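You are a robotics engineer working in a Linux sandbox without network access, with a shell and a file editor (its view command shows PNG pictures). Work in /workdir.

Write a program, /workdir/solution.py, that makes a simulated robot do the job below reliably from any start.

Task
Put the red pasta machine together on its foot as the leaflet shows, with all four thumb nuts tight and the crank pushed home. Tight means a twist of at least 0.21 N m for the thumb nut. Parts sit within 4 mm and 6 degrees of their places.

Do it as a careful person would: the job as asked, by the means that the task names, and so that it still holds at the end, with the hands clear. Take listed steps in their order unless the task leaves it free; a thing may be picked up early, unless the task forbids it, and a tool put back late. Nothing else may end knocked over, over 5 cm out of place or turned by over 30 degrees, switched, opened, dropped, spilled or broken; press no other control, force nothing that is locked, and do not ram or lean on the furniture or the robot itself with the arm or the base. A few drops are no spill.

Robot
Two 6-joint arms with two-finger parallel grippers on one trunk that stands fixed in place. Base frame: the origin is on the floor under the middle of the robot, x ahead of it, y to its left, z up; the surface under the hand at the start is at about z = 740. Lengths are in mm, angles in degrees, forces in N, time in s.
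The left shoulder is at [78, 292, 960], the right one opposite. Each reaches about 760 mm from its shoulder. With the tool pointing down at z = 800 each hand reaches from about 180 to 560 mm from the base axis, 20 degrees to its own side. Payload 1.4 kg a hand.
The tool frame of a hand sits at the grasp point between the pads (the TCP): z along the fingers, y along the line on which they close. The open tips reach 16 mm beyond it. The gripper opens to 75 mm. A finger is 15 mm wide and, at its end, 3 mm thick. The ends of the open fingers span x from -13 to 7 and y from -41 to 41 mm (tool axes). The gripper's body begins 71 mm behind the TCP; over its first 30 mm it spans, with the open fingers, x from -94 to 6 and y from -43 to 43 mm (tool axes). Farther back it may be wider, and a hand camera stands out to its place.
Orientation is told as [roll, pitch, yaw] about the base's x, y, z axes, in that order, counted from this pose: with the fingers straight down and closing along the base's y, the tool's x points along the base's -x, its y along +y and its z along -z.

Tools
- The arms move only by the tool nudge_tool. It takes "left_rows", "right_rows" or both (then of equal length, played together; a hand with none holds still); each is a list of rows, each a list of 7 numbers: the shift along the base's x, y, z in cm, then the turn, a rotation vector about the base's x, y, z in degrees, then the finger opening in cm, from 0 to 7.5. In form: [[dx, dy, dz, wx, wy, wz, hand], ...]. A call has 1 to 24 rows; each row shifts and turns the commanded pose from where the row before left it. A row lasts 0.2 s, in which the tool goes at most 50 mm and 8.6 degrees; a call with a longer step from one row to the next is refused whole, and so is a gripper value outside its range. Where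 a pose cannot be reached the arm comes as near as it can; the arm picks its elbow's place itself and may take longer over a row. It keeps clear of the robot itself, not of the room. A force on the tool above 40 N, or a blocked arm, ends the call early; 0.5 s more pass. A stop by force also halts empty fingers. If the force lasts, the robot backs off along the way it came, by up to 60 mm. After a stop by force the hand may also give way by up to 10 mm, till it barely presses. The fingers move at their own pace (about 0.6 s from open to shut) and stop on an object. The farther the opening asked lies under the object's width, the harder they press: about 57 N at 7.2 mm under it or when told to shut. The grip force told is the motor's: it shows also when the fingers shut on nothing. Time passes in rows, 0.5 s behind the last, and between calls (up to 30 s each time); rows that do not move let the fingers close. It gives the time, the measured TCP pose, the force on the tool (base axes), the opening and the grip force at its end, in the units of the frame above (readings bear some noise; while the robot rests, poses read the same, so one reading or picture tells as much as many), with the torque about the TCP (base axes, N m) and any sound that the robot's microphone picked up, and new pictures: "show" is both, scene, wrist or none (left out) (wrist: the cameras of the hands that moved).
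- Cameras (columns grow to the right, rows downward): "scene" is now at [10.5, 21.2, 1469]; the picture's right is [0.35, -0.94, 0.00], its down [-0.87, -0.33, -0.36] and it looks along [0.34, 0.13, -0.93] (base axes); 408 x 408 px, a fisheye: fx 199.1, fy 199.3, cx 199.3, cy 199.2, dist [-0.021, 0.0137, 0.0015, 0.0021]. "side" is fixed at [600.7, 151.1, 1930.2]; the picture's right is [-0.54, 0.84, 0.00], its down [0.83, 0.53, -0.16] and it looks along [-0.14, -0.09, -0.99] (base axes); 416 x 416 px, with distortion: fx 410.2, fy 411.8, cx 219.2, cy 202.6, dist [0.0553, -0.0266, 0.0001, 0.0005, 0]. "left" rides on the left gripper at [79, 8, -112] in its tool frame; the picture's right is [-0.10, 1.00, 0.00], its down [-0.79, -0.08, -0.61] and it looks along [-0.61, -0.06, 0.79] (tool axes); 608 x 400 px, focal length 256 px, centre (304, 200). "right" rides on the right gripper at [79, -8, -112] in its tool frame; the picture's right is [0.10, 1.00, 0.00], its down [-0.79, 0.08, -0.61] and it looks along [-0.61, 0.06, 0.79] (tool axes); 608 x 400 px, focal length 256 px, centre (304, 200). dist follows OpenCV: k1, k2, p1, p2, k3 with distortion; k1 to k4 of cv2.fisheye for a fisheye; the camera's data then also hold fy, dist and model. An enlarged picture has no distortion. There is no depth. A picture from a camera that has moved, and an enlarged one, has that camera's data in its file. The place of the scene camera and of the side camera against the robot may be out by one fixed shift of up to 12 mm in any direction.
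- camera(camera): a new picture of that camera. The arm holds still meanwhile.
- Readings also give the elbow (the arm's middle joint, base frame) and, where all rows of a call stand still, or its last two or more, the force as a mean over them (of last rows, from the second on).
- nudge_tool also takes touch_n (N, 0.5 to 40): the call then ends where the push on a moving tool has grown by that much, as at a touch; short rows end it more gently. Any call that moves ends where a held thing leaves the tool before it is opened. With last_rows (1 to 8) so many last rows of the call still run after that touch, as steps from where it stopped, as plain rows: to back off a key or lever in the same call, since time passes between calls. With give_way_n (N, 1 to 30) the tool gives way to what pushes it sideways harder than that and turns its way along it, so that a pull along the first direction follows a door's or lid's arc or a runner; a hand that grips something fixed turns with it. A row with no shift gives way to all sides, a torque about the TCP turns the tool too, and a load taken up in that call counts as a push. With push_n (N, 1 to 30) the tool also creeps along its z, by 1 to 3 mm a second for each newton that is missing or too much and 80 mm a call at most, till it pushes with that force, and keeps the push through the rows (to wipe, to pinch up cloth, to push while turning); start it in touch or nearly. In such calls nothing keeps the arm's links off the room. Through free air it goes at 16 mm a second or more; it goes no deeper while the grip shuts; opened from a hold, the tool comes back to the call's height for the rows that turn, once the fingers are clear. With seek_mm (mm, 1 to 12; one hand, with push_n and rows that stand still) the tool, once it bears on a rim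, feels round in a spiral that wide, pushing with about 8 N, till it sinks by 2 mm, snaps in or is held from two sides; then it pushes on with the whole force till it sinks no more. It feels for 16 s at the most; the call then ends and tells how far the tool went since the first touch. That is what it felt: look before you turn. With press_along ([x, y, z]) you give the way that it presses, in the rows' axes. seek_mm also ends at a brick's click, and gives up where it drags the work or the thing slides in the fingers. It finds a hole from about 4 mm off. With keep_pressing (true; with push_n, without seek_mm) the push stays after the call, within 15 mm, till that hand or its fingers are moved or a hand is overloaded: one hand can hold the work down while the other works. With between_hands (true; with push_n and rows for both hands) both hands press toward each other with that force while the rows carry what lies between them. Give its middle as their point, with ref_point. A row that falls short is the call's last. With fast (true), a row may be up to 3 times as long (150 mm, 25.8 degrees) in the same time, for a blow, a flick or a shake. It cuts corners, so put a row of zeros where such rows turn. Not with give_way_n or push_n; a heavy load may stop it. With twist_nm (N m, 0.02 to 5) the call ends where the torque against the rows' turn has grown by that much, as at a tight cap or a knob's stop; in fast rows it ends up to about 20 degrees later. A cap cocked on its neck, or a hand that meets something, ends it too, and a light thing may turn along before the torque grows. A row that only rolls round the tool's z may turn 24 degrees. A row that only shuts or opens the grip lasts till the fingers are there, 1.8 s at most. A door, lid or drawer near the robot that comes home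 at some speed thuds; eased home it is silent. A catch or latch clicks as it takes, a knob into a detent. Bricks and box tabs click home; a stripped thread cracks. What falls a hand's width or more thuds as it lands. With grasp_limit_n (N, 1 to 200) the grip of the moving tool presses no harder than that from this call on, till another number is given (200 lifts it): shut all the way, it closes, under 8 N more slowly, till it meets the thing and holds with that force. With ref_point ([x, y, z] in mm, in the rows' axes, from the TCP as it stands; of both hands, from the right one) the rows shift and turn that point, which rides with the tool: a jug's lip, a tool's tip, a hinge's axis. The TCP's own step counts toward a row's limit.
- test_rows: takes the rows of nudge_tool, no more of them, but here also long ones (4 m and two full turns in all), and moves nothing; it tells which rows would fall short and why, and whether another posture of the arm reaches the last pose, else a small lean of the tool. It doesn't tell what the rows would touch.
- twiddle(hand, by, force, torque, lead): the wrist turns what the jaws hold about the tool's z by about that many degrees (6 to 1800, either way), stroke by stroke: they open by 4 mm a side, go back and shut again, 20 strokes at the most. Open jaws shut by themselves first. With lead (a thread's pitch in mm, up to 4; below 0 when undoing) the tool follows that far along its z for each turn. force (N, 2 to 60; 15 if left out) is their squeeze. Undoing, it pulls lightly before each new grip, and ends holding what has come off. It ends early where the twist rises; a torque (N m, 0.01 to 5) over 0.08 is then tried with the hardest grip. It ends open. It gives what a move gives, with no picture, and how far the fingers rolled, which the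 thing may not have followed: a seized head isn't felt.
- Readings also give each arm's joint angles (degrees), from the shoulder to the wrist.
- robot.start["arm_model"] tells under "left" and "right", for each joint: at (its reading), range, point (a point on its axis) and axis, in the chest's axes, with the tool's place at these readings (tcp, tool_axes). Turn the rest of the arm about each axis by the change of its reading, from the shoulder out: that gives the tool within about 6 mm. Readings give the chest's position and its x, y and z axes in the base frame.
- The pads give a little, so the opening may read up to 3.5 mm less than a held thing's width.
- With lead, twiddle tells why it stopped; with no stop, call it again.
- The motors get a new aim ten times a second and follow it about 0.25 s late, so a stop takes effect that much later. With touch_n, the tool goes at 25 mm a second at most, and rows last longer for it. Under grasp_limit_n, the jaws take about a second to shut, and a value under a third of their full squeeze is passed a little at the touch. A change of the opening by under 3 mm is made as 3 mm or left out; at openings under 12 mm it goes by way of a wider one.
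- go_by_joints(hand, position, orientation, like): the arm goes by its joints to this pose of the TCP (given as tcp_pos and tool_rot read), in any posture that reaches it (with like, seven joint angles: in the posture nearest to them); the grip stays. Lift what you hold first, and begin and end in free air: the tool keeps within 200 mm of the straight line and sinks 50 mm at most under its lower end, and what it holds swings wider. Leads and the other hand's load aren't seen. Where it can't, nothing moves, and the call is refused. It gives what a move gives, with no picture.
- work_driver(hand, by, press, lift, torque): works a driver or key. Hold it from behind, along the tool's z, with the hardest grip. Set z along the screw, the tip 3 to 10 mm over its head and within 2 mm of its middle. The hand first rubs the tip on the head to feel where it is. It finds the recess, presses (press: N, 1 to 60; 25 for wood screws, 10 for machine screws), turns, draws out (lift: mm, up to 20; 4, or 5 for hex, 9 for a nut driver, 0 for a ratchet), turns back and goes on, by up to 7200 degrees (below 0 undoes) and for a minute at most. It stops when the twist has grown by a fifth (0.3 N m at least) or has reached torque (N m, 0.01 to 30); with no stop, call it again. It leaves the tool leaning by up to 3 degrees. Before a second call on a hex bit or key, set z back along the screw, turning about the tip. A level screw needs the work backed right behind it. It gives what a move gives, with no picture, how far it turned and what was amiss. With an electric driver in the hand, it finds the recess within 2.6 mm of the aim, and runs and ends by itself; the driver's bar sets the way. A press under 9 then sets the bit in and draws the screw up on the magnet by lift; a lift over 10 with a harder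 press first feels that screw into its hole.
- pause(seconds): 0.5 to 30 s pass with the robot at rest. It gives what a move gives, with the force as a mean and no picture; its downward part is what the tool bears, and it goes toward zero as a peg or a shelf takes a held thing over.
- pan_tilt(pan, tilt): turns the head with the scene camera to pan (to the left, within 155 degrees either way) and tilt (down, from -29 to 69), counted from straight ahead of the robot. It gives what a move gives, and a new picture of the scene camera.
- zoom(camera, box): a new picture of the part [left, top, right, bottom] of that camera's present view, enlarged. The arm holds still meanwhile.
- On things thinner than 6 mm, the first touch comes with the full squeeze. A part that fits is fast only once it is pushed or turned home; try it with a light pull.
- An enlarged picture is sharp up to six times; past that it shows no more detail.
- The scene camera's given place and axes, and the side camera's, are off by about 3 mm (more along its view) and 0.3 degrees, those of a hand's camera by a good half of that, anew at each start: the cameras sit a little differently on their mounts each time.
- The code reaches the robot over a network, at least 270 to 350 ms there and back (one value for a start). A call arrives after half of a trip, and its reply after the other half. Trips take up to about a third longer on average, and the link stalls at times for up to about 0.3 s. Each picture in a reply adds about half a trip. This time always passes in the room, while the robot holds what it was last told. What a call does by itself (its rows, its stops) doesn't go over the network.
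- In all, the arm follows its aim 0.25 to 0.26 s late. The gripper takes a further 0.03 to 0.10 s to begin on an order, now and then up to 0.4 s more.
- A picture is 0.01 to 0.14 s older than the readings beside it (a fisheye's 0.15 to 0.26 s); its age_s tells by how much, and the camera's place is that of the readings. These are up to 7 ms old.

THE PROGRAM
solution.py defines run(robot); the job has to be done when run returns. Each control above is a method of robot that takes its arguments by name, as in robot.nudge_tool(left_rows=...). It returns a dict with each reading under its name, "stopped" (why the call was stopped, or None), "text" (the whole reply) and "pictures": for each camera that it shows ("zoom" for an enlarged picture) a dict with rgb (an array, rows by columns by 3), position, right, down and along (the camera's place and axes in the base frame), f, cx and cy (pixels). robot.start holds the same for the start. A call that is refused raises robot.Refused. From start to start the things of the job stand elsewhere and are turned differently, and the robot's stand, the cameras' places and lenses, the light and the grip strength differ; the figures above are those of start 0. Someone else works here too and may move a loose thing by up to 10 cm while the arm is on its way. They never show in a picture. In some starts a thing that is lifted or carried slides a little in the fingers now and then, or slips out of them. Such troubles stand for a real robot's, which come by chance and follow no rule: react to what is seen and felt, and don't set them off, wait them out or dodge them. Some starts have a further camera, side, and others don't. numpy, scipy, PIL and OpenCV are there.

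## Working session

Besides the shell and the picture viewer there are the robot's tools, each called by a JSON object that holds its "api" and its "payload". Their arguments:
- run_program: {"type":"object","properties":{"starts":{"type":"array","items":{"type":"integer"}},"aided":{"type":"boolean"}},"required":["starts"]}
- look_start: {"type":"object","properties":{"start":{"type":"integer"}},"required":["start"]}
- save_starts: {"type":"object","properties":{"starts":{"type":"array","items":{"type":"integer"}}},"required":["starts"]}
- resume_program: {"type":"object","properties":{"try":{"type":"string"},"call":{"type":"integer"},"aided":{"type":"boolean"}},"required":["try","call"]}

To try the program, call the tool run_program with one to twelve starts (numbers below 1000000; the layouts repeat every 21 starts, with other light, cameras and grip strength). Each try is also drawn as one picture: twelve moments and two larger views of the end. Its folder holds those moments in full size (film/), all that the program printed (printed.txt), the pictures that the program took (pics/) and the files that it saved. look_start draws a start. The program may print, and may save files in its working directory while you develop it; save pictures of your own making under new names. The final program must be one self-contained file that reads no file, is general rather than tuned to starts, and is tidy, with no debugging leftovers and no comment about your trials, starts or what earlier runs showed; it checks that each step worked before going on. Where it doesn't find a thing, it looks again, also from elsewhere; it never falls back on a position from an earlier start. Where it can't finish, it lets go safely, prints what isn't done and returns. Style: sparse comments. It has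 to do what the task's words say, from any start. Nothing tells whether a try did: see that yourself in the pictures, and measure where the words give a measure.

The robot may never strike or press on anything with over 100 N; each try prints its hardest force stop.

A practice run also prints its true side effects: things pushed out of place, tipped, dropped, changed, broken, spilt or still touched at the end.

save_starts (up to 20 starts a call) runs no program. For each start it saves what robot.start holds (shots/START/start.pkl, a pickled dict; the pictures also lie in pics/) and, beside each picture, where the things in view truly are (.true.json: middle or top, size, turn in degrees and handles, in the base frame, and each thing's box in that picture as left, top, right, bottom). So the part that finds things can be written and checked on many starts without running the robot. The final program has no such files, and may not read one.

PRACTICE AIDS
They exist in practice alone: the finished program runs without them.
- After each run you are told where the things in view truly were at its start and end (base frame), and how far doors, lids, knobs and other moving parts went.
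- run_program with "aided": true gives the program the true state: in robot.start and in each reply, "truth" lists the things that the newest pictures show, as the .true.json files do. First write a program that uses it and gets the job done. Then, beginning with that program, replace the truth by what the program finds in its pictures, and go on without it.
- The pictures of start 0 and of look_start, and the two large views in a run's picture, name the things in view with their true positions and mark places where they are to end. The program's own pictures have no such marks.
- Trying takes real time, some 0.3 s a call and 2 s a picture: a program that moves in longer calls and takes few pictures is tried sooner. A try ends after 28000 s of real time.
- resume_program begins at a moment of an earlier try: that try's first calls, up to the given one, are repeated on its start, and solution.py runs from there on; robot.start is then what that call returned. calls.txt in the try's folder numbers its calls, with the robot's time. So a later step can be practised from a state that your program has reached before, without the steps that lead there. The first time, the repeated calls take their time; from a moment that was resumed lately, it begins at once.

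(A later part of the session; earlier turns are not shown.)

View /workdir/v/a.png

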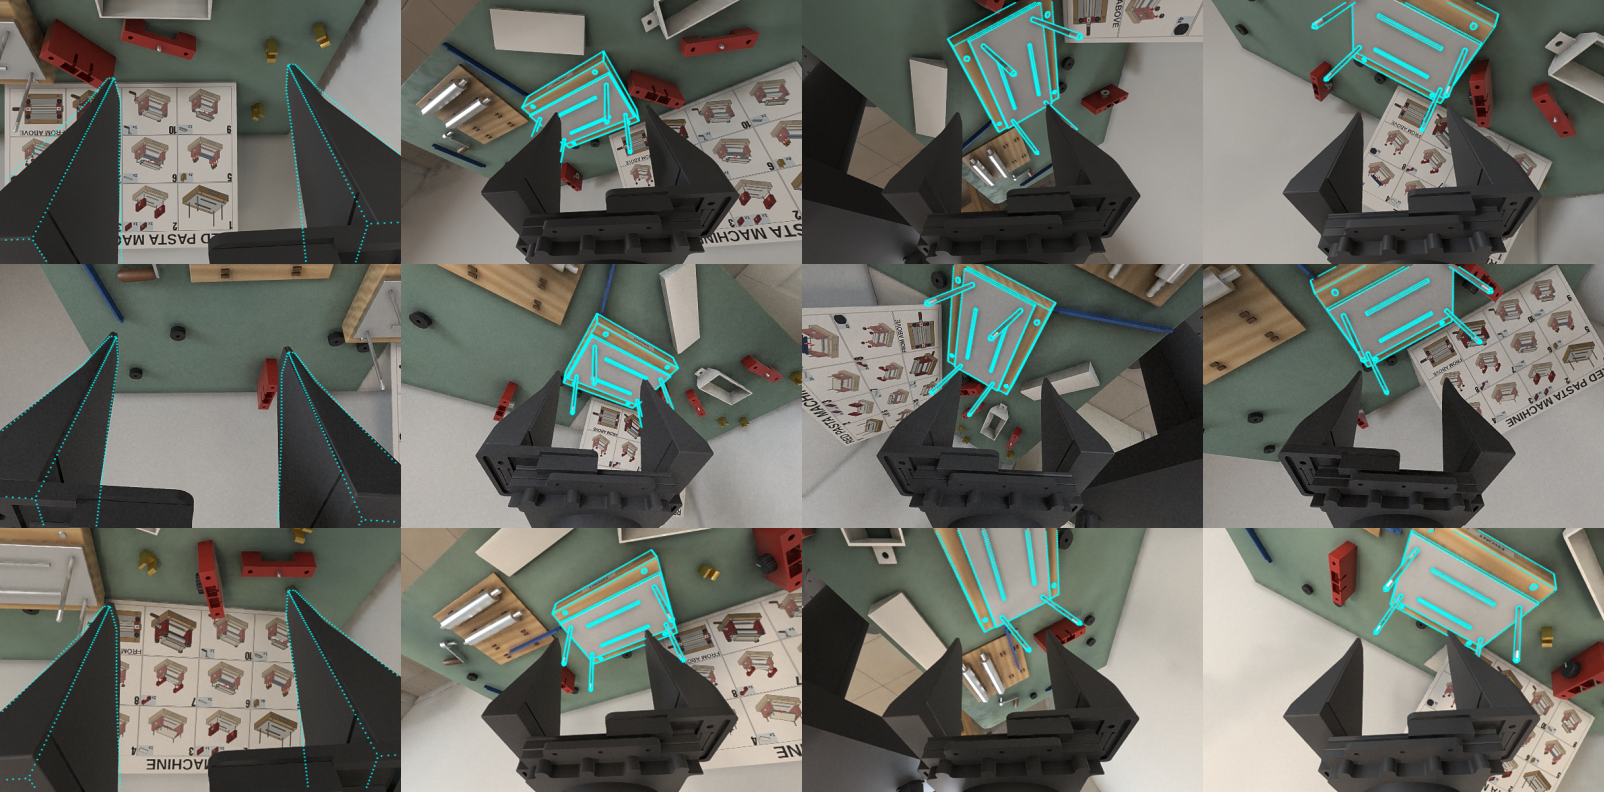

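```bash
cd /workdir; ls; wc -l src/*.py
```

```text
base0.py
base1.py
dev0.py
e7.py
e9.py
err.pkl
err1.py
err2.py
err3.py
err3f.py
err4.py
fit0.py
fit1.py
fit2.py
fit3.py
fit4.py
footfit.pkl
footfit2.pkl
fr1.py
fr2.py
fr3.py
g1.py
g2.py
kin.py
kin0.py
lib.py
models0.py
mont.py
pics
runs
shots
solution.py
src
st.py
start0
sv
t.py
t_cal.py
t_plan.py
t_survey.py
truth.py
v
   95 src/a_math.py
   92 src/b_shapes.py
  115 src/c_parts.py
  245 src/d_arm.py
  194 src/e_view.py
  224 src/f_bench.py
  320 src/g_plan.py
   72 src/h_eyes.py
 1357 total
```

```bash
cd /workdir; cat src/a_math.py src/b_shapes.py src/c_parts.py
```

```text
"""Puts the red pasta machine together as the leaflet shows (mm, degrees, N)."""
import itertools

import cv2
import numpy as np
from scipy.spatial import ConvexHull
from scipy.spatial.transform import Rotation

cv2.setNumThreads(1)
norm = np.linalg.norm
EYE = np.eye(3)
UP = np.array([0.0, 0.0, 1.0])
TABLE_Z = 740.0


# ---------------------------------------------------------------- poses

def rot(vector):
    return cv2.Rodrigues(np.radians(np.asarray(vector, float)))[0]


def rotvec(matrix):
    return np.degrees(Rotation.from_matrix(matrix[:3, :3]).as_rotvec())


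def rx(a):
    return rot((a, 0, 0))


def ry(a):
    return rot((0, a, 0))


def rz(a):
    return rot((0, 0, a))


def pose(turn=EYE, place=(0, 0, 0)):
    m = np.eye(4)
    m[:3, :3], m[:3, 3] = turn, place
    return m


def inv(m):
    return pose(m[:3, :3].T, -m[:3, :3].T @ m[:3, 3])


def apply(m, points):
    return np.asarray(points, float) @ m[:3, :3].T + m[:3, 3]


def shifted(m, by):
    return pose(m[:3, :3], m[:3, 3] + by)


def nudged(m, twist, about=None):
    """m shifted by twist[:3] and turned by twist[3:] about a point (its own origin if none is given)."""
    about = m[:3, 3] if about is None else about
    turn = rot(twist[3:])
    return pose(turn @ m[:3, :3], about + turn @ (m[:3, 3] - about) + twist[:3])


def offset(a, b):
    """The twist that takes pose b to pose a."""
    return np.r_[a[:3, 3] - b[:3, 3], rotvec(a[:3, :3] @ b[:3, :3].T)]


def skew(v):
    return np.array([[0, -v[2], v[1]], [v[2], 0, -v[0]], [-v[1], v[0], 0]])


def lever(arm):
    """Maps a twist about a point to the same motion told at the end of arm."""
    m = np.eye(6)
    m[:3, 3:] = -np.radians(skew(arm))
    return m


def spread(turn, *sigmas):
    """Covariance of a twist from sigmas along the columns of turn."""
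    m = np.kron(np.eye(2), turn[:3, :3])
    return m @ np.diag(np.square(sigmas)) @ m.T


def unit(v):
    return v / (norm(v, axis=-1, keepdims=True) + 1e-12)


def yaw_of(m):
    return np.degrees(np.arctan2(m[1, 0] - m[0, 1], m[0, 0] + m[1, 1]))


def angle(a, b):
    return np.degrees(np.arccos(np.clip(np.dot(unit(a), unit(b)), -1, 1)))


# ---------------------------------------------------------------- shapes

GREEN, RED, BRASS, BLUE, BLACK, WOOD, PALE, ANY = range(8)


class Piece:
    """A convex solid of one material."""

    def __init__(self, points, material):
        hull = ConvexHull(np.asarray(points, float))
        _, first, face = np.unique(hull.equations.round(4) + 0.0, axis=0, return_index=True, return_inverse=True)
        self.normals, self.levels = hull.equations[first, :3], -hull.equations[first, 3]
        self.corners, self.material = hull.points[hull.vertices], material
        self.low, self.high = self.corners.min(0), self.corners.max(0)
        self.edges = [(*hull.points[np.delete(hull.simplices[i], k)], self.normals[face[i]], self.normals[face[j]])
                      for i, near in enumerate(hull.neighbors) for k, j in enumerate(near)
                      if i < j and face[i] != face[j]]

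    def distance(self, points):
        outside = norm(np.maximum(self.low - points, points - self.high).clip(0), axis=-1)
        return np.maximum((points @ self.normals.T - self.levels).max(-1), np.where(outside > 0, outside, -np.inf))


def box(x, y, z, material):
    return Piece(list(itertools.product(x, y, z)), material)


def prism(outline, span, axis, material):
    return Piece([np.insert(np.array(p, float), axis, s) for p in outline for s in span], material)


def ring(centre, radius, axis, sides=20):
    a = (np.arange(sides) + 0.5) * 2 * np.pi / sides
    return np.insert(radius * np.c_[np.cos(a), np.sin(a)], axis, 0, 1) + centre


def lathe(centre, profile, axis, material, sides=20):
    return Piece(np.vstack([ring(centre + EYE[axis] * at, r, axis, sides) for at, r in profile]), material)


def loop(points, normal, closed=True):
    """A line drawn on a face: the rim of a hole, a pocket or a slot."""
    points = np.asarray(points, float)
    ends = zip(points, np.roll(points, -1, 0)) if closed else zip(points, points[1:])
    return [(a, b, np.array(normal, float), np.array(normal, float)) for a, b in ends]


class Shape:
    """Convex pieces with points sampled along their outer edges."""

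    def __init__(self, pieces, lines=(), step=2.5):
        self.pieces = pieces
        corners = np.vstack([p.corners for p in pieces])
        self.low, self.high = corners.min(0), corners.max(0)
        self.middle, self.radius = (self.low + self.high) / 2, norm(self.high - self.low) / 2
        self.corners, self.materials = corners, np.unique([p.material for p in pieces])
        rows = []
        for drawn, edges in [(0, p.edges) for p in pieces] + [(1, lines)]:
            for a, b, n1, n2 in edges:
                n = int(np.ceil(norm(b - a) / step))
                rows += [np.r_[a + (b - a) * (i + 0.5) / n, unit(b - a), n1, n2, drawn, norm(b - a) / n]
                         for i in range(n)]
        rows = np.array(rows)
        at, tangent, n1, drawn = rows[:, :3], rows[:, 3:6], rows[:, 6:9], rows[:, 12] > 0
        around = np.radians(np.arange(16) * 22.5 + 11.25)[:, None, None]
        probes = at + 0.15 * (n1 * np.cos(around) + np.cross(tangent, n1) * np.sin(around))
        filled = (self.distance(probes) < 0).sum(0)
        self.crease = drawn | (filled > 8) | (np.sum(n1 * rows[:, 9:12], 1) < 0.85)
        keep = drawn | (filled < 15) & ((filled != 8) | ~self.crease)
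        rows, self.crease = rows[keep], self.crease[keep]
        self.at, self.tangent, self.n1, self.n2 = (rows[:, i:i + 3] for i in (0, 3, 6, 9))
        self.length = rows[:, 13]

    def distance(self, points):
        return np.min([p.distance(points) for p in self.pieces], 0)

    def cast(self, origin, rays):
        """How far each ray runs till it meets the shape, and the material there."""
        depth, material = np.full(len(rays), np.inf), np.full(len(rays), ANY)
        rays = np.where(np.abs(rays) < 1e-9, 1e-9, rays)
        for p in self.pieces:
            a, b = (p.low - origin) / rays, (p.high - origin) / rays
            near = np.flatnonzero(np.minimum(a, b).max(1).clip(0) <= np.maximum(a, b).min(1))
            if len(near):
                slope = rays[near] @ p.normals.T
                t = (p.levels - p.normals @ origin) / np.where(np.abs(slope) < 1e-12, 1e-12, slope)
                enter, leave = np.where(slope < 0, t, 0).max(1), np.where(slope >= 0, t, np.inf).min(1)
                hit = (enter < leave) & (enter < depth[near])
                depth[near[hit]], material[near[hit]] = enter[hit], p.material
        return depth, material



# ---------------------------------------------------------------- the machine

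STUD_X, STUD_Y, STUD_TOP = 43.0, 87.0, 104.4
FRAME_TOP, YOKE_TOP, ROLLER_X, FOOT_HEIGHT = 62.0, 94.0, 13.5, 48.0
BOTH = (-1, 1)


def foot_shape():
    pieces = [box((-59.8, 59.8), (-101.7, 101.7), (-6.5, 0), PALE),
              box((-83, 83), (-104, 104), (-FOOT_HEIGHT, -6.5), WOOD)]
    for a in BOTH:
        pieces.append(box((a * 27.9, a * 31.6), (-55, 55), (0, 4), PALE))
        for b in BOTH:
            pieces.append(lathe((a * STUD_X, b * STUD_Y, 0), [(0, 2.9), (101.4, 2.9), (STUD_TOP, 1)], 2, PALE))
            pieces.append(lathe((a * 73, b * 80, 0), [(-6.5, 3.8), (-5.7, 3.8)], 2, PALE))
    return Shape(pieces)


def frame_shape(boss_radius, boss_material):
    lines = loop(ring((0, 23, 30), 5.4, 1), (0, 1, 0)) if boss_material == PALE else []
    for s in BOTH:
        a, b, c, d = s * 1.4, s * 25.6, s * 10.75, s * 16.25
        rim = [(c, -11), (c, -7.6), (a, -7.6), (a, 7.6), (b, 7.6), (b, -7.6), (d, -7.6), (d, -11)]
        lines += loop([(*p, FRAME_TOP) for p in rim], UP, False) + loop(ring((s * STUD_X, 0, FRAME_TOP), 3.6, 2), UP)
        lines += loop([(c, -11, FRAME_TOP), (c, -11, 34), (d, -11, 34), (d, -11, FRAME_TOP)], (0, -1, 0), False)
    return Shape([box((-55, 55), (-11, 11), (0, FRAME_TOP), RED),
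                  lathe((0, 0, 30), [(11, boss_radius), (23, boss_radius)], 1, boss_material)], lines)


def yoke_shape():
    pieces = [box((-55, 55), (-11, 11), (21, 31.8), RED), lathe((0, 0, 0), [(31.8, 3), (38, 3), (41, 1.6)], 2, PALE)]
    pieces += [box((s * 26.7, s * 55), (-11, 11), (0, 21), RED) for s in BOTH]
    return Shape(pieces, [e for s in BOTH for e in loop(ring((s * STUD_X, 0, 31.8), 3.6, 2), UP)])


def bearing_shape():
    pieces = [box((-11.5, 11.5), (-7, 7), (0, 11.2), BRASS)]
    for s in BOTH:
        prong = [(5.55, 11.2), (11.5, 11.2), (11.5, 30), (7.55, 30), (5.55, 26.8)]
        for outline in (prong, [(5.55, 11.2), (5.55, 14.5), (2.2, 11.2)]):
            pieces.append(prism([(s * x, z) for x, z in outline], (-7, 7), 1, BRASS))
    return Shape(pieces, step=1.2)


def hopper_shape():
    pieces, lines = [], []
    for s in BOTH:
        pieces += [prism([(s * 15.9, 0), (s * 13.25, 0), (s * 25.65, 34.4), (s * 28.3, 34.4)], (-67.8, 67.8), 1, PALE),
                   prism([(15.9, 0), (-15.9, 0), (-28.3, 34.4), (28.3, 34.4)], (s * 67.8, s * 71), 1, PALE),
                   box((-9.9, 9.9), (s * 71, s * 96.8), (0, 3.6), PALE)]
        lines += loop(ring((0, s * STUD_Y, 3.6), 3.85, 2), UP)
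    return Shape(pieces, lines)


def crank_shape():
    return Shape([lathe((0, 0, 0), [(0, 4), (20.4, 4), (21.4, 3)], 1, PALE),
                  lathe((0, 0, 0), [(-14, 9), (-13, 10), (-1, 10), (0, 9)], 1, PALE),
                  box((-5.6, 5.6), (-9.9, -5.2), (-63, -8), PALE),
                  lathe((0, 0, -58.4), [(-9.9, 6.6), (-12.9, 9.6), (-59.6, 9.6), (-64.6, 5.6)], 1, WOOD)], step=1.5)


def rack_shape():
    cleats = [box((x + a * gap, x + a * (gap + 4)), (b * 44, b * 56), (8, 12.5), WOOD)
              for x, gap in ((71.3, 2.6), (34, 2.6), (-13.6, 12), (-66.4, 12)) for a in BOTH for b in BOTH]
    return Shape([box((-90, 90), (-100, 100), (0, 8), WOOD)] + cleats, step=4)


SHAPES = {
    'leaflet': Shape([prism([(0, 0), (152, 264), (156, 264), (156, 0)], (-211.5, 211.5), 1, PALE)], step=6),
    'rack': rack_shape(),
    'foot': foot_shape(),
    'dial frame': frame_shape(16, BLACK),
    'crank frame': frame_shape(11, PALE),
    'chute': Shape([prism([(-26, 0), (26, 0), (26, 35.5), (-26, 10)], (-74.5, 74.5), 1, PALE)]),
    'scraper': Shape([box((-2, 2), (-83, 83), (0, 11.2), BLUE), box((-2, 2), (-73, 73), (11.2, 15), BLUE)], step=1.5),
    'bearing': bearing_shape(),
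    'roller': Shape([lathe((0, 0, 0), [(-h, r), (h, r)], 1, PALE, 32) for h, r in ((74, 12.5), (93, 4.9))]),
    'yoke': yoke_shape(),
    'nut': Shape([lathe((0, 0, 0), [(4.7, 14), (17, 14)], 2, BLACK, 12), lathe((0, 0, 0), [(0, 8), (4.7, 8)], 2, BLACK)],
                 loop(ring((0, 0, 17), 3.3, 2), UP), step=1.2),
    'hopper': hopper_shape(),
    'crank': crank_shape(),
}


# ---------------------------------------------------------------- the gripper

# Along a finger: z, the x of its sloping edge, and how far its inner and outer face lie from the pad's plane.
FINGER = np.array([(16, -6, 0, 2.8), (-5, -25, 0.7, 7.3), (-38, -65, 1.9, 18.5), (-64, -94, 2.8, 28)])
FINGER_EDGE = 6.0
FINGERS = {s: Shape([Piece([(x, s * y, z) for z, far, *faces in pair for x in (FINGER_EDGE, far) for y in faces], BLACK)
                     for pair in zip(FINGER, FINGER[1:])], step=1.5) for s in BOTH}
RAIL = Shape([box((-94, 7), (-46, 46), (-90, -62), BLACK)], step=20)


class Thing:
    def __init__(self, kind, place):
        self.become(kind, place)
        self.fitted, self.like_dial, self.moves, self.failures = False, 0.0, 0, []

    def become(self, kind, place):
        self.kind, self.place, self.shape = kind, place, SHAPES[kind]

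    def body(self):
        return self.shape, self.place

    def shunned(self, arm, grips):
        """An extra cost for grips like those that have failed."""
        return sum(4.0 * (hand is arm) * (norm(grips[:, :3, 3] - grip[:3, 3], axis=1) < 10)
                   * (grips[:, :3, 2] @ grip[:3, 2] > 0.96) for hand, grip in self.failures)

    def middle(self):
        return apply(self.place, self.shape.middle)
```

```bash
cd /workdir; cat src/d_arm.py
```

```text
# ---------------------------------------------------------------- kinematics

SIDES = {'left': 1, 'right': -1}
DOWN = np.diag([-1.0, 1.0, -1.0])
TOOL = pose(DOWN, (-44, 0, -166.3))
JOINT_LOW = np.array([-148.0, -88, 22, -87, 3, -118])
JOINT_HIGH = np.array([173.0, 118, 174, 87, 177, 118])
STIFFNESS = np.radians([80.0, 80, 80, 10, 10, 10])
LINK_WEIGHTS = [(1, (0, 0, 132), 13.7), (2, (122, 0, 55), 9.8), (3, (0, 0, -40), 4.4), (4, (0, 0, 0), 3.9),
                (6, (-30, 0, -110), 6.9)]


def hinge(axis, degrees, at):
    a = np.radians(degrees)
    i, j = (axis + 1) % 3, (axis + 2) % 3
    m = np.tile(pose(EYE, at), np.shape(a) + (1, 1))
    m[..., i, i] = m[..., j, j] = np.cos(a)
    m[..., j, i], m[..., i, j] = np.sin(a), -np.sin(a)
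    return m


def chain(side, q):
    """The frames of the six links and of the tool, for one posture or an array of them."""
    q = np.moveaxis(np.asarray(q, float), -1, 0)
    steps = [hinge(2, -side * q[0], (60, 300 * side, 960)), hinge(1, q[1], (20, 0, 0)), hinge(1, q[2] - 90, (0, 0, 264)),
             hinge(1, q[3] - 90, (245, 0, 60)), hinge(0, side * (q[4] - 90), (0, 0, -74)),
             hinge(2, side * q[5], (0, 0, 0)), TOOL]
    return list(itertools.accumulate(steps, np.matmul))


def solve(side, tool):
    """Joint angles for one tool pose or an array of them; nan out of reach."""
    flange = tool @ inv(TOOL)
    x, y, z = np.moveaxis(flange[..., :3, 3] - (60, 300 * side, 960), -1, 0)
    heading = np.degrees(np.arctan2(y, x))
    m = hinge(2, -heading, (0, 0, 0)) @ flange
    pitch = np.arctan2(m[..., 0, 2], m[..., 2, 2])
    roll, yaw = np.arcsin(np.clip(-m[..., 1, 2], -1, 1)), np.arctan2(m[..., 1, 0], m[..., 1, 1])
    out, up = np.hypot(x, y) - 20 + 74 * np.sin(pitch), z + 74 * np.cos(pitch)
    upper, fore = 264, np.hypot(245, 60)
    with np.errstate(invalid='ignore'):
        bend = np.arccos((out ** 2 + up ** 2 - upper ** 2 - fore ** 2) / (2 * upper * fore))
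    shoulder = np.arctan2(out, up) - np.arctan2(fore * np.sin(bend), upper + fore * np.cos(bend))
    elbow = bend + np.arctan2(60, 245)
    return np.stack([-side * heading, *np.degrees([shoulder, elbow, pitch + np.pi - shoulder - elbow]),
                     90 + side * np.degrees(roll), side * np.degrees(yaw)], -1)


def jacobian(side, q, point):
    """The twist of a point that rides with the tool, per degree of each joint."""
    links = chain(side, q)
    axes = np.array([m[:3, k] * s for m, k, s in zip(links, (2, 1, 1, 1, 0, 2), (-side, 1, 1, 1, side, side))])
    return np.c_[np.radians(np.cross(axes, point - np.array([m[:3, 3] for m in links[:6]]))), axes].T


def torques(side, q, point, force):
    return np.degrees(jacobian(side, q, point)[:3].T @ force) / 1000


def slack(q):
    """How many degrees the nearest joint has left; negative out of reach."""
    return np.nan_to_num(np.minimum(q - JOINT_LOW, JOINT_HIGH - q).min(-1), nan=-99)


def picture_place(picture):
    u, _, v = np.linalg.svd(np.array([picture['right'], picture['down'], picture['along']], float).T)
    return pose(u @ v, picture['position'])


# ---------------------------------------------------------------- an arm

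class Trouble(Exception):
    """A step did not work out."""


class Arm:
    """Moves one arm against its friction and keeps track of how far its readings are from the truth."""

    # The error holds: joint offsets, shift of the base, twist of the camera, passing joint errors (play and flex).
    ERROR_SIGMAS = np.r_[1.5, 2.5, 2.5, 2.5, 1.5, 1.5, 8, 8, 5, 2, 2, 2, 0.25, 0.25, 0.25, [0.15] * 6]
    LEAST_STEP = np.array([0.06, 0.15, 0.35, 0.1, 0.06, 0.08])

    def __init__(self, robot, name):
        self.robot, self.name, self.side = robot, name, SIDES[name]
        self.error, self.error_cov = np.zeros(21), np.diag(self.ERROR_SIGMAS ** 2)
        self.command = self.read_tool(robot.start)
        self.lens = View(robot.start['pictures'][name], picture_place(robot.start['pictures'][name]))
        self.mount = inv(self.command) @ self.lens.place
        self.q = solve(self.side, self.command)
        self.width = self.opening = min(75.0, robot.start[name + '_gripper_width'])
        self.bias, self.extra_band = np.array([0, -0.1, -0.3, 0, 0, 0]), np.zeros(6)
        self.held = self.in_hand = self.stopped = None
        self.weight, self.force = 0.0, np.zeros(3)

    def read_tool(self, reply):
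        turn = Rotation.from_euler('xyz', reply[self.name + '_tool_rot'], degrees=True).as_matrix()
        return pose(turn @ DOWN, reply[self.name + '_tcp_pos'])

    def links(self, q=None, error=None):
        q, error = self.q if q is None else q, self.error if error is None else error
        shift = pose(EYE, error[6:9])
        return [shift @ m for m in chain(self.side, q + error[:6] + error[15:])]

    def tool(self, q=None):
        return self.links(q)[6]

    def camera(self, q=None, error=None):
        error = self.error if error is None else error
        return self.links(q, error)[6] @ nudged(self.mount, error[9:15])

    def joints(self, tool):
        return solve(self.side, pose(EYE, -self.error[6:9]) @ tool) - self.error[:6] - self.error[15:]

    def jacobian(self, point, q=None):
        q = self.q if q is None else q
        return jacobian(self.side, q + self.error[:6], point - self.error[6:9])

    def note_joints(self, q):
        moved = np.abs(q - self.q)
        fade = np.r_[np.ones(15), np.exp(-moved.max() / 25) * np.ones(6)]
        noise = np.r_[np.zeros(15), 0.15 ** 2 * (1 - fade[15:] ** 2) + 0.1 ** 2 * np.minimum(moved / 0.5, 1) + 0.02 ** 2]
        self.error = self.error * fade
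        self.error_cov = self.error_cov * np.outer(fade, fade) + np.diag(noise)
        self.q = q
        self.carry()

    def note_picture(self, picture):
        q = solve(self.side, picture_place(picture) @ inv(self.mount))
        if np.isfinite(q).all():
            self.note_joints(q)

    def carry(self):
        if self.held:
            self.held.place = self.tool() @ self.in_hand

    def sensitivity(self, place_of, point):
        """How each part of the error moves a point that rides with place_of(error)."""
        now = place_of(self.error)
        return lever(point - now[:3, 3]) @ np.array([offset(place_of(self.error + 0.01 * e), now) / 0.01 for e in np.eye(21)]).T

    def doubt(self, point):
        """The covariance of the camera's place, told at a point."""
        slope = self.sensitivity(lambda error: self.camera(error=error), point)
        return slope @ self.error_cov @ slope.T

    def learn(self, place_of, seen, point, information, floor=(0.3, 0.1)):
        """Takes in that place_of(error) was measured as seen; information holds for a twist about point."""
        information = np.linalg.solve(np.eye(6) + information * np.repeat(floor, 3) ** 2, information)
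        prior = self.error
        for _ in range(3):
            slope, motion = self.sensitivity(place_of, point), seen @ inv(place_of(self.error))
            gain = self.error_cov @ slope.T @ np.linalg.solve(information @ slope @ self.error_cov @ slope.T + np.eye(6), information)
            self.error = prior + gain @ (np.r_[apply(motion, point) - point, rotvec(motion)] + slope @ (self.error - prior))
        self.error_cov = self.error_cov - gain @ slope @ self.error_cov
        self.error_cov = (self.error_cov + self.error_cov.T) / 2
        self.carry()

    def band(self, q):
        """How far a joint's aim has to lead before it moves."""
        links = chain(self.side, q)
        load = sum(w * norm((apply(links[k], at) - links[1][:3, 3])[:2]) for k, at, w in LINK_WEIGHTS) / 1000
        return np.array([0.38, 0.16 * (load + 0.5 * self.weight), 1.0, 1.25, 1.0, 0.95]) + self.extra_band

    def rest_aim(self, q, force=(0, 0, 0), point=None):
        """The aim that holds the arm and its load at q, pressing with a force at a point of the tool."""
        tool = chain(self.side, q)[6]
        lead = torques(self.side, q, tool[:3, 3] if point is None else apply(tool, point), np.asarray(force, float))
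        if self.held:
            lead = lead + torques(self.side, q, apply(tool @ self.in_hand, self.held.shape.middle), self.weight * UP)
        return q + self.bias + lead / STIFFNESS

    def send(self, aims, openings=None, **options):
        """Plays joint aims, one a row, cut into rows that the robot takes."""
        rows, ends, last = [], [], self.command
        for i, aim in enumerate(aims):
            self.opening = float(np.clip(self.opening if openings is None else openings[i], 0, 75))
            step = offset(chain(self.side, np.clip(aim, JOINT_LOW, JOINT_HIGH))[6], last)
            count = int(max(norm(step[:3]) / 49, norm(step[3:]) / 8.4)) + 1
            for _ in range(count):
                last = nudged(last, step / count)
                rows.append([*map(float, step / count / (10, 10, 10, 1, 1, 1)), self.opening / 10])
                ends.append(last)
        for i in range(0, len(rows), 24):
            reply = self.robot.nudge_tool(**{self.name + '_rows': rows[i:i + 24]}, **options)
            self.take(reply, ends[i:i + 24][-1])
            if self.stopped:
                break

    def take(self, reply, command):
        tool = self.read_tool(reply)
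        self.stopped, self.text = reply['stopped'], reply['text']
        self.command = tool if self.stopped else command
        self.width, self.force = reply[self.name + '_gripper_width'], np.array(reply[self.name + '_contact_force'])
        q = solve(self.side, tool)
        self.note_joints(q if np.isfinite(q).all() else np.delete(reply[self.name + '_joint angles'], 2))

    def leads(self, path):
        """For each waypoint, the way that each joint is being driven: -1, 0 or 1."""
        reached, way, ways = self.q.copy(), np.zeros(6), []
        for i, q in enumerate(path):
            ahead = path[min(i + 2, len(path) - 1)] - reached
            turning = (np.abs(ahead) > self.LEAST_STEP) & (np.sign(ahead) == np.sign(q - reached))
            way = np.where(turning, np.sign(ahead), way)
            reached = np.where((q - reached) * way > 0, q, reached)
            ways.append(way)
        return ways

    def follow(self, path, opening=None, free=True, force=(0, 0, 0), point=None, relax=True):
        """Runs through joint waypoints, one a row. In free air it learns from where the joints come to rest."""
        start, ways = self.q, self.leads(path)
        aims = [self.rest_aim(q, force, point) + way * self.band(q) for q, way in zip(path, ways)]
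        aims += aims[-1:] * 2 + ([self.rest_aim(path[-1], force, point)] if relax else [])
        self.send(aims, None if opening is None else [opening] * len(aims))
        if free and not self.stopped:
            short = np.clip(path[-1] - self.q, -1.2, 1.2)
            driven = (ways[-1] != 0) & ((np.abs(self.q - start) > 0.25) | (short * ways[-1] > 0.3))
            self.bias = self.bias + 0.25 * short * driven
            self.extra_band = np.clip(self.extra_band + 0.1 * short * ways[-1] * driven, -0.5, 1.2)

    def sweep(self, a, b, stride=40.0):
        """Joint waypoints from a to b, at most a stride apart at the tool."""
        tools = chain(self.side, np.linspace(a, b, 9))[6]
        steps = np.array([offset(m, n) for m, n in zip(tools[1:], tools)])
        count = int(8 * max(norm(steps[:, :3], axis=1).max(), 5.5 * norm(steps[:, 3:], axis=1).max()) / stride) + 1
        return list(np.linspace(a, b, count + 1)[1:])

    def line(self, goal, stride=15.0, start=None):
        """Joint waypoints along the straight line to a tool pose."""
        start = self.tool() if start is None else start
        step = offset(goal, start)
        count = int(max(norm(step[:3]), 4 * norm(step[3:])) / stride) + 1
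        path = self.joints(np.array([nudged(start, step * (i + 1) / count) for i in range(count)]))
        if slack(path).min() < -1:
            raise Trouble('out of reach')
        return list(path)

    def grip(self, opening, force=None):
        aim = solve(self.side, self.command)
        self.send([aim] * 2, [opening] * 2, **({} if force is None else {'grasp_limit_n': force}))

    def gripper(self, tool=None, width=None):
        tool, width = self.tool() if tool is None else tool, self.width if width is None else width
        return [(FINGERS[s], tool @ pose(EYE, (0, s * width / 2, 0))) for s in BOTH] + [(RAIL, tool)]
```

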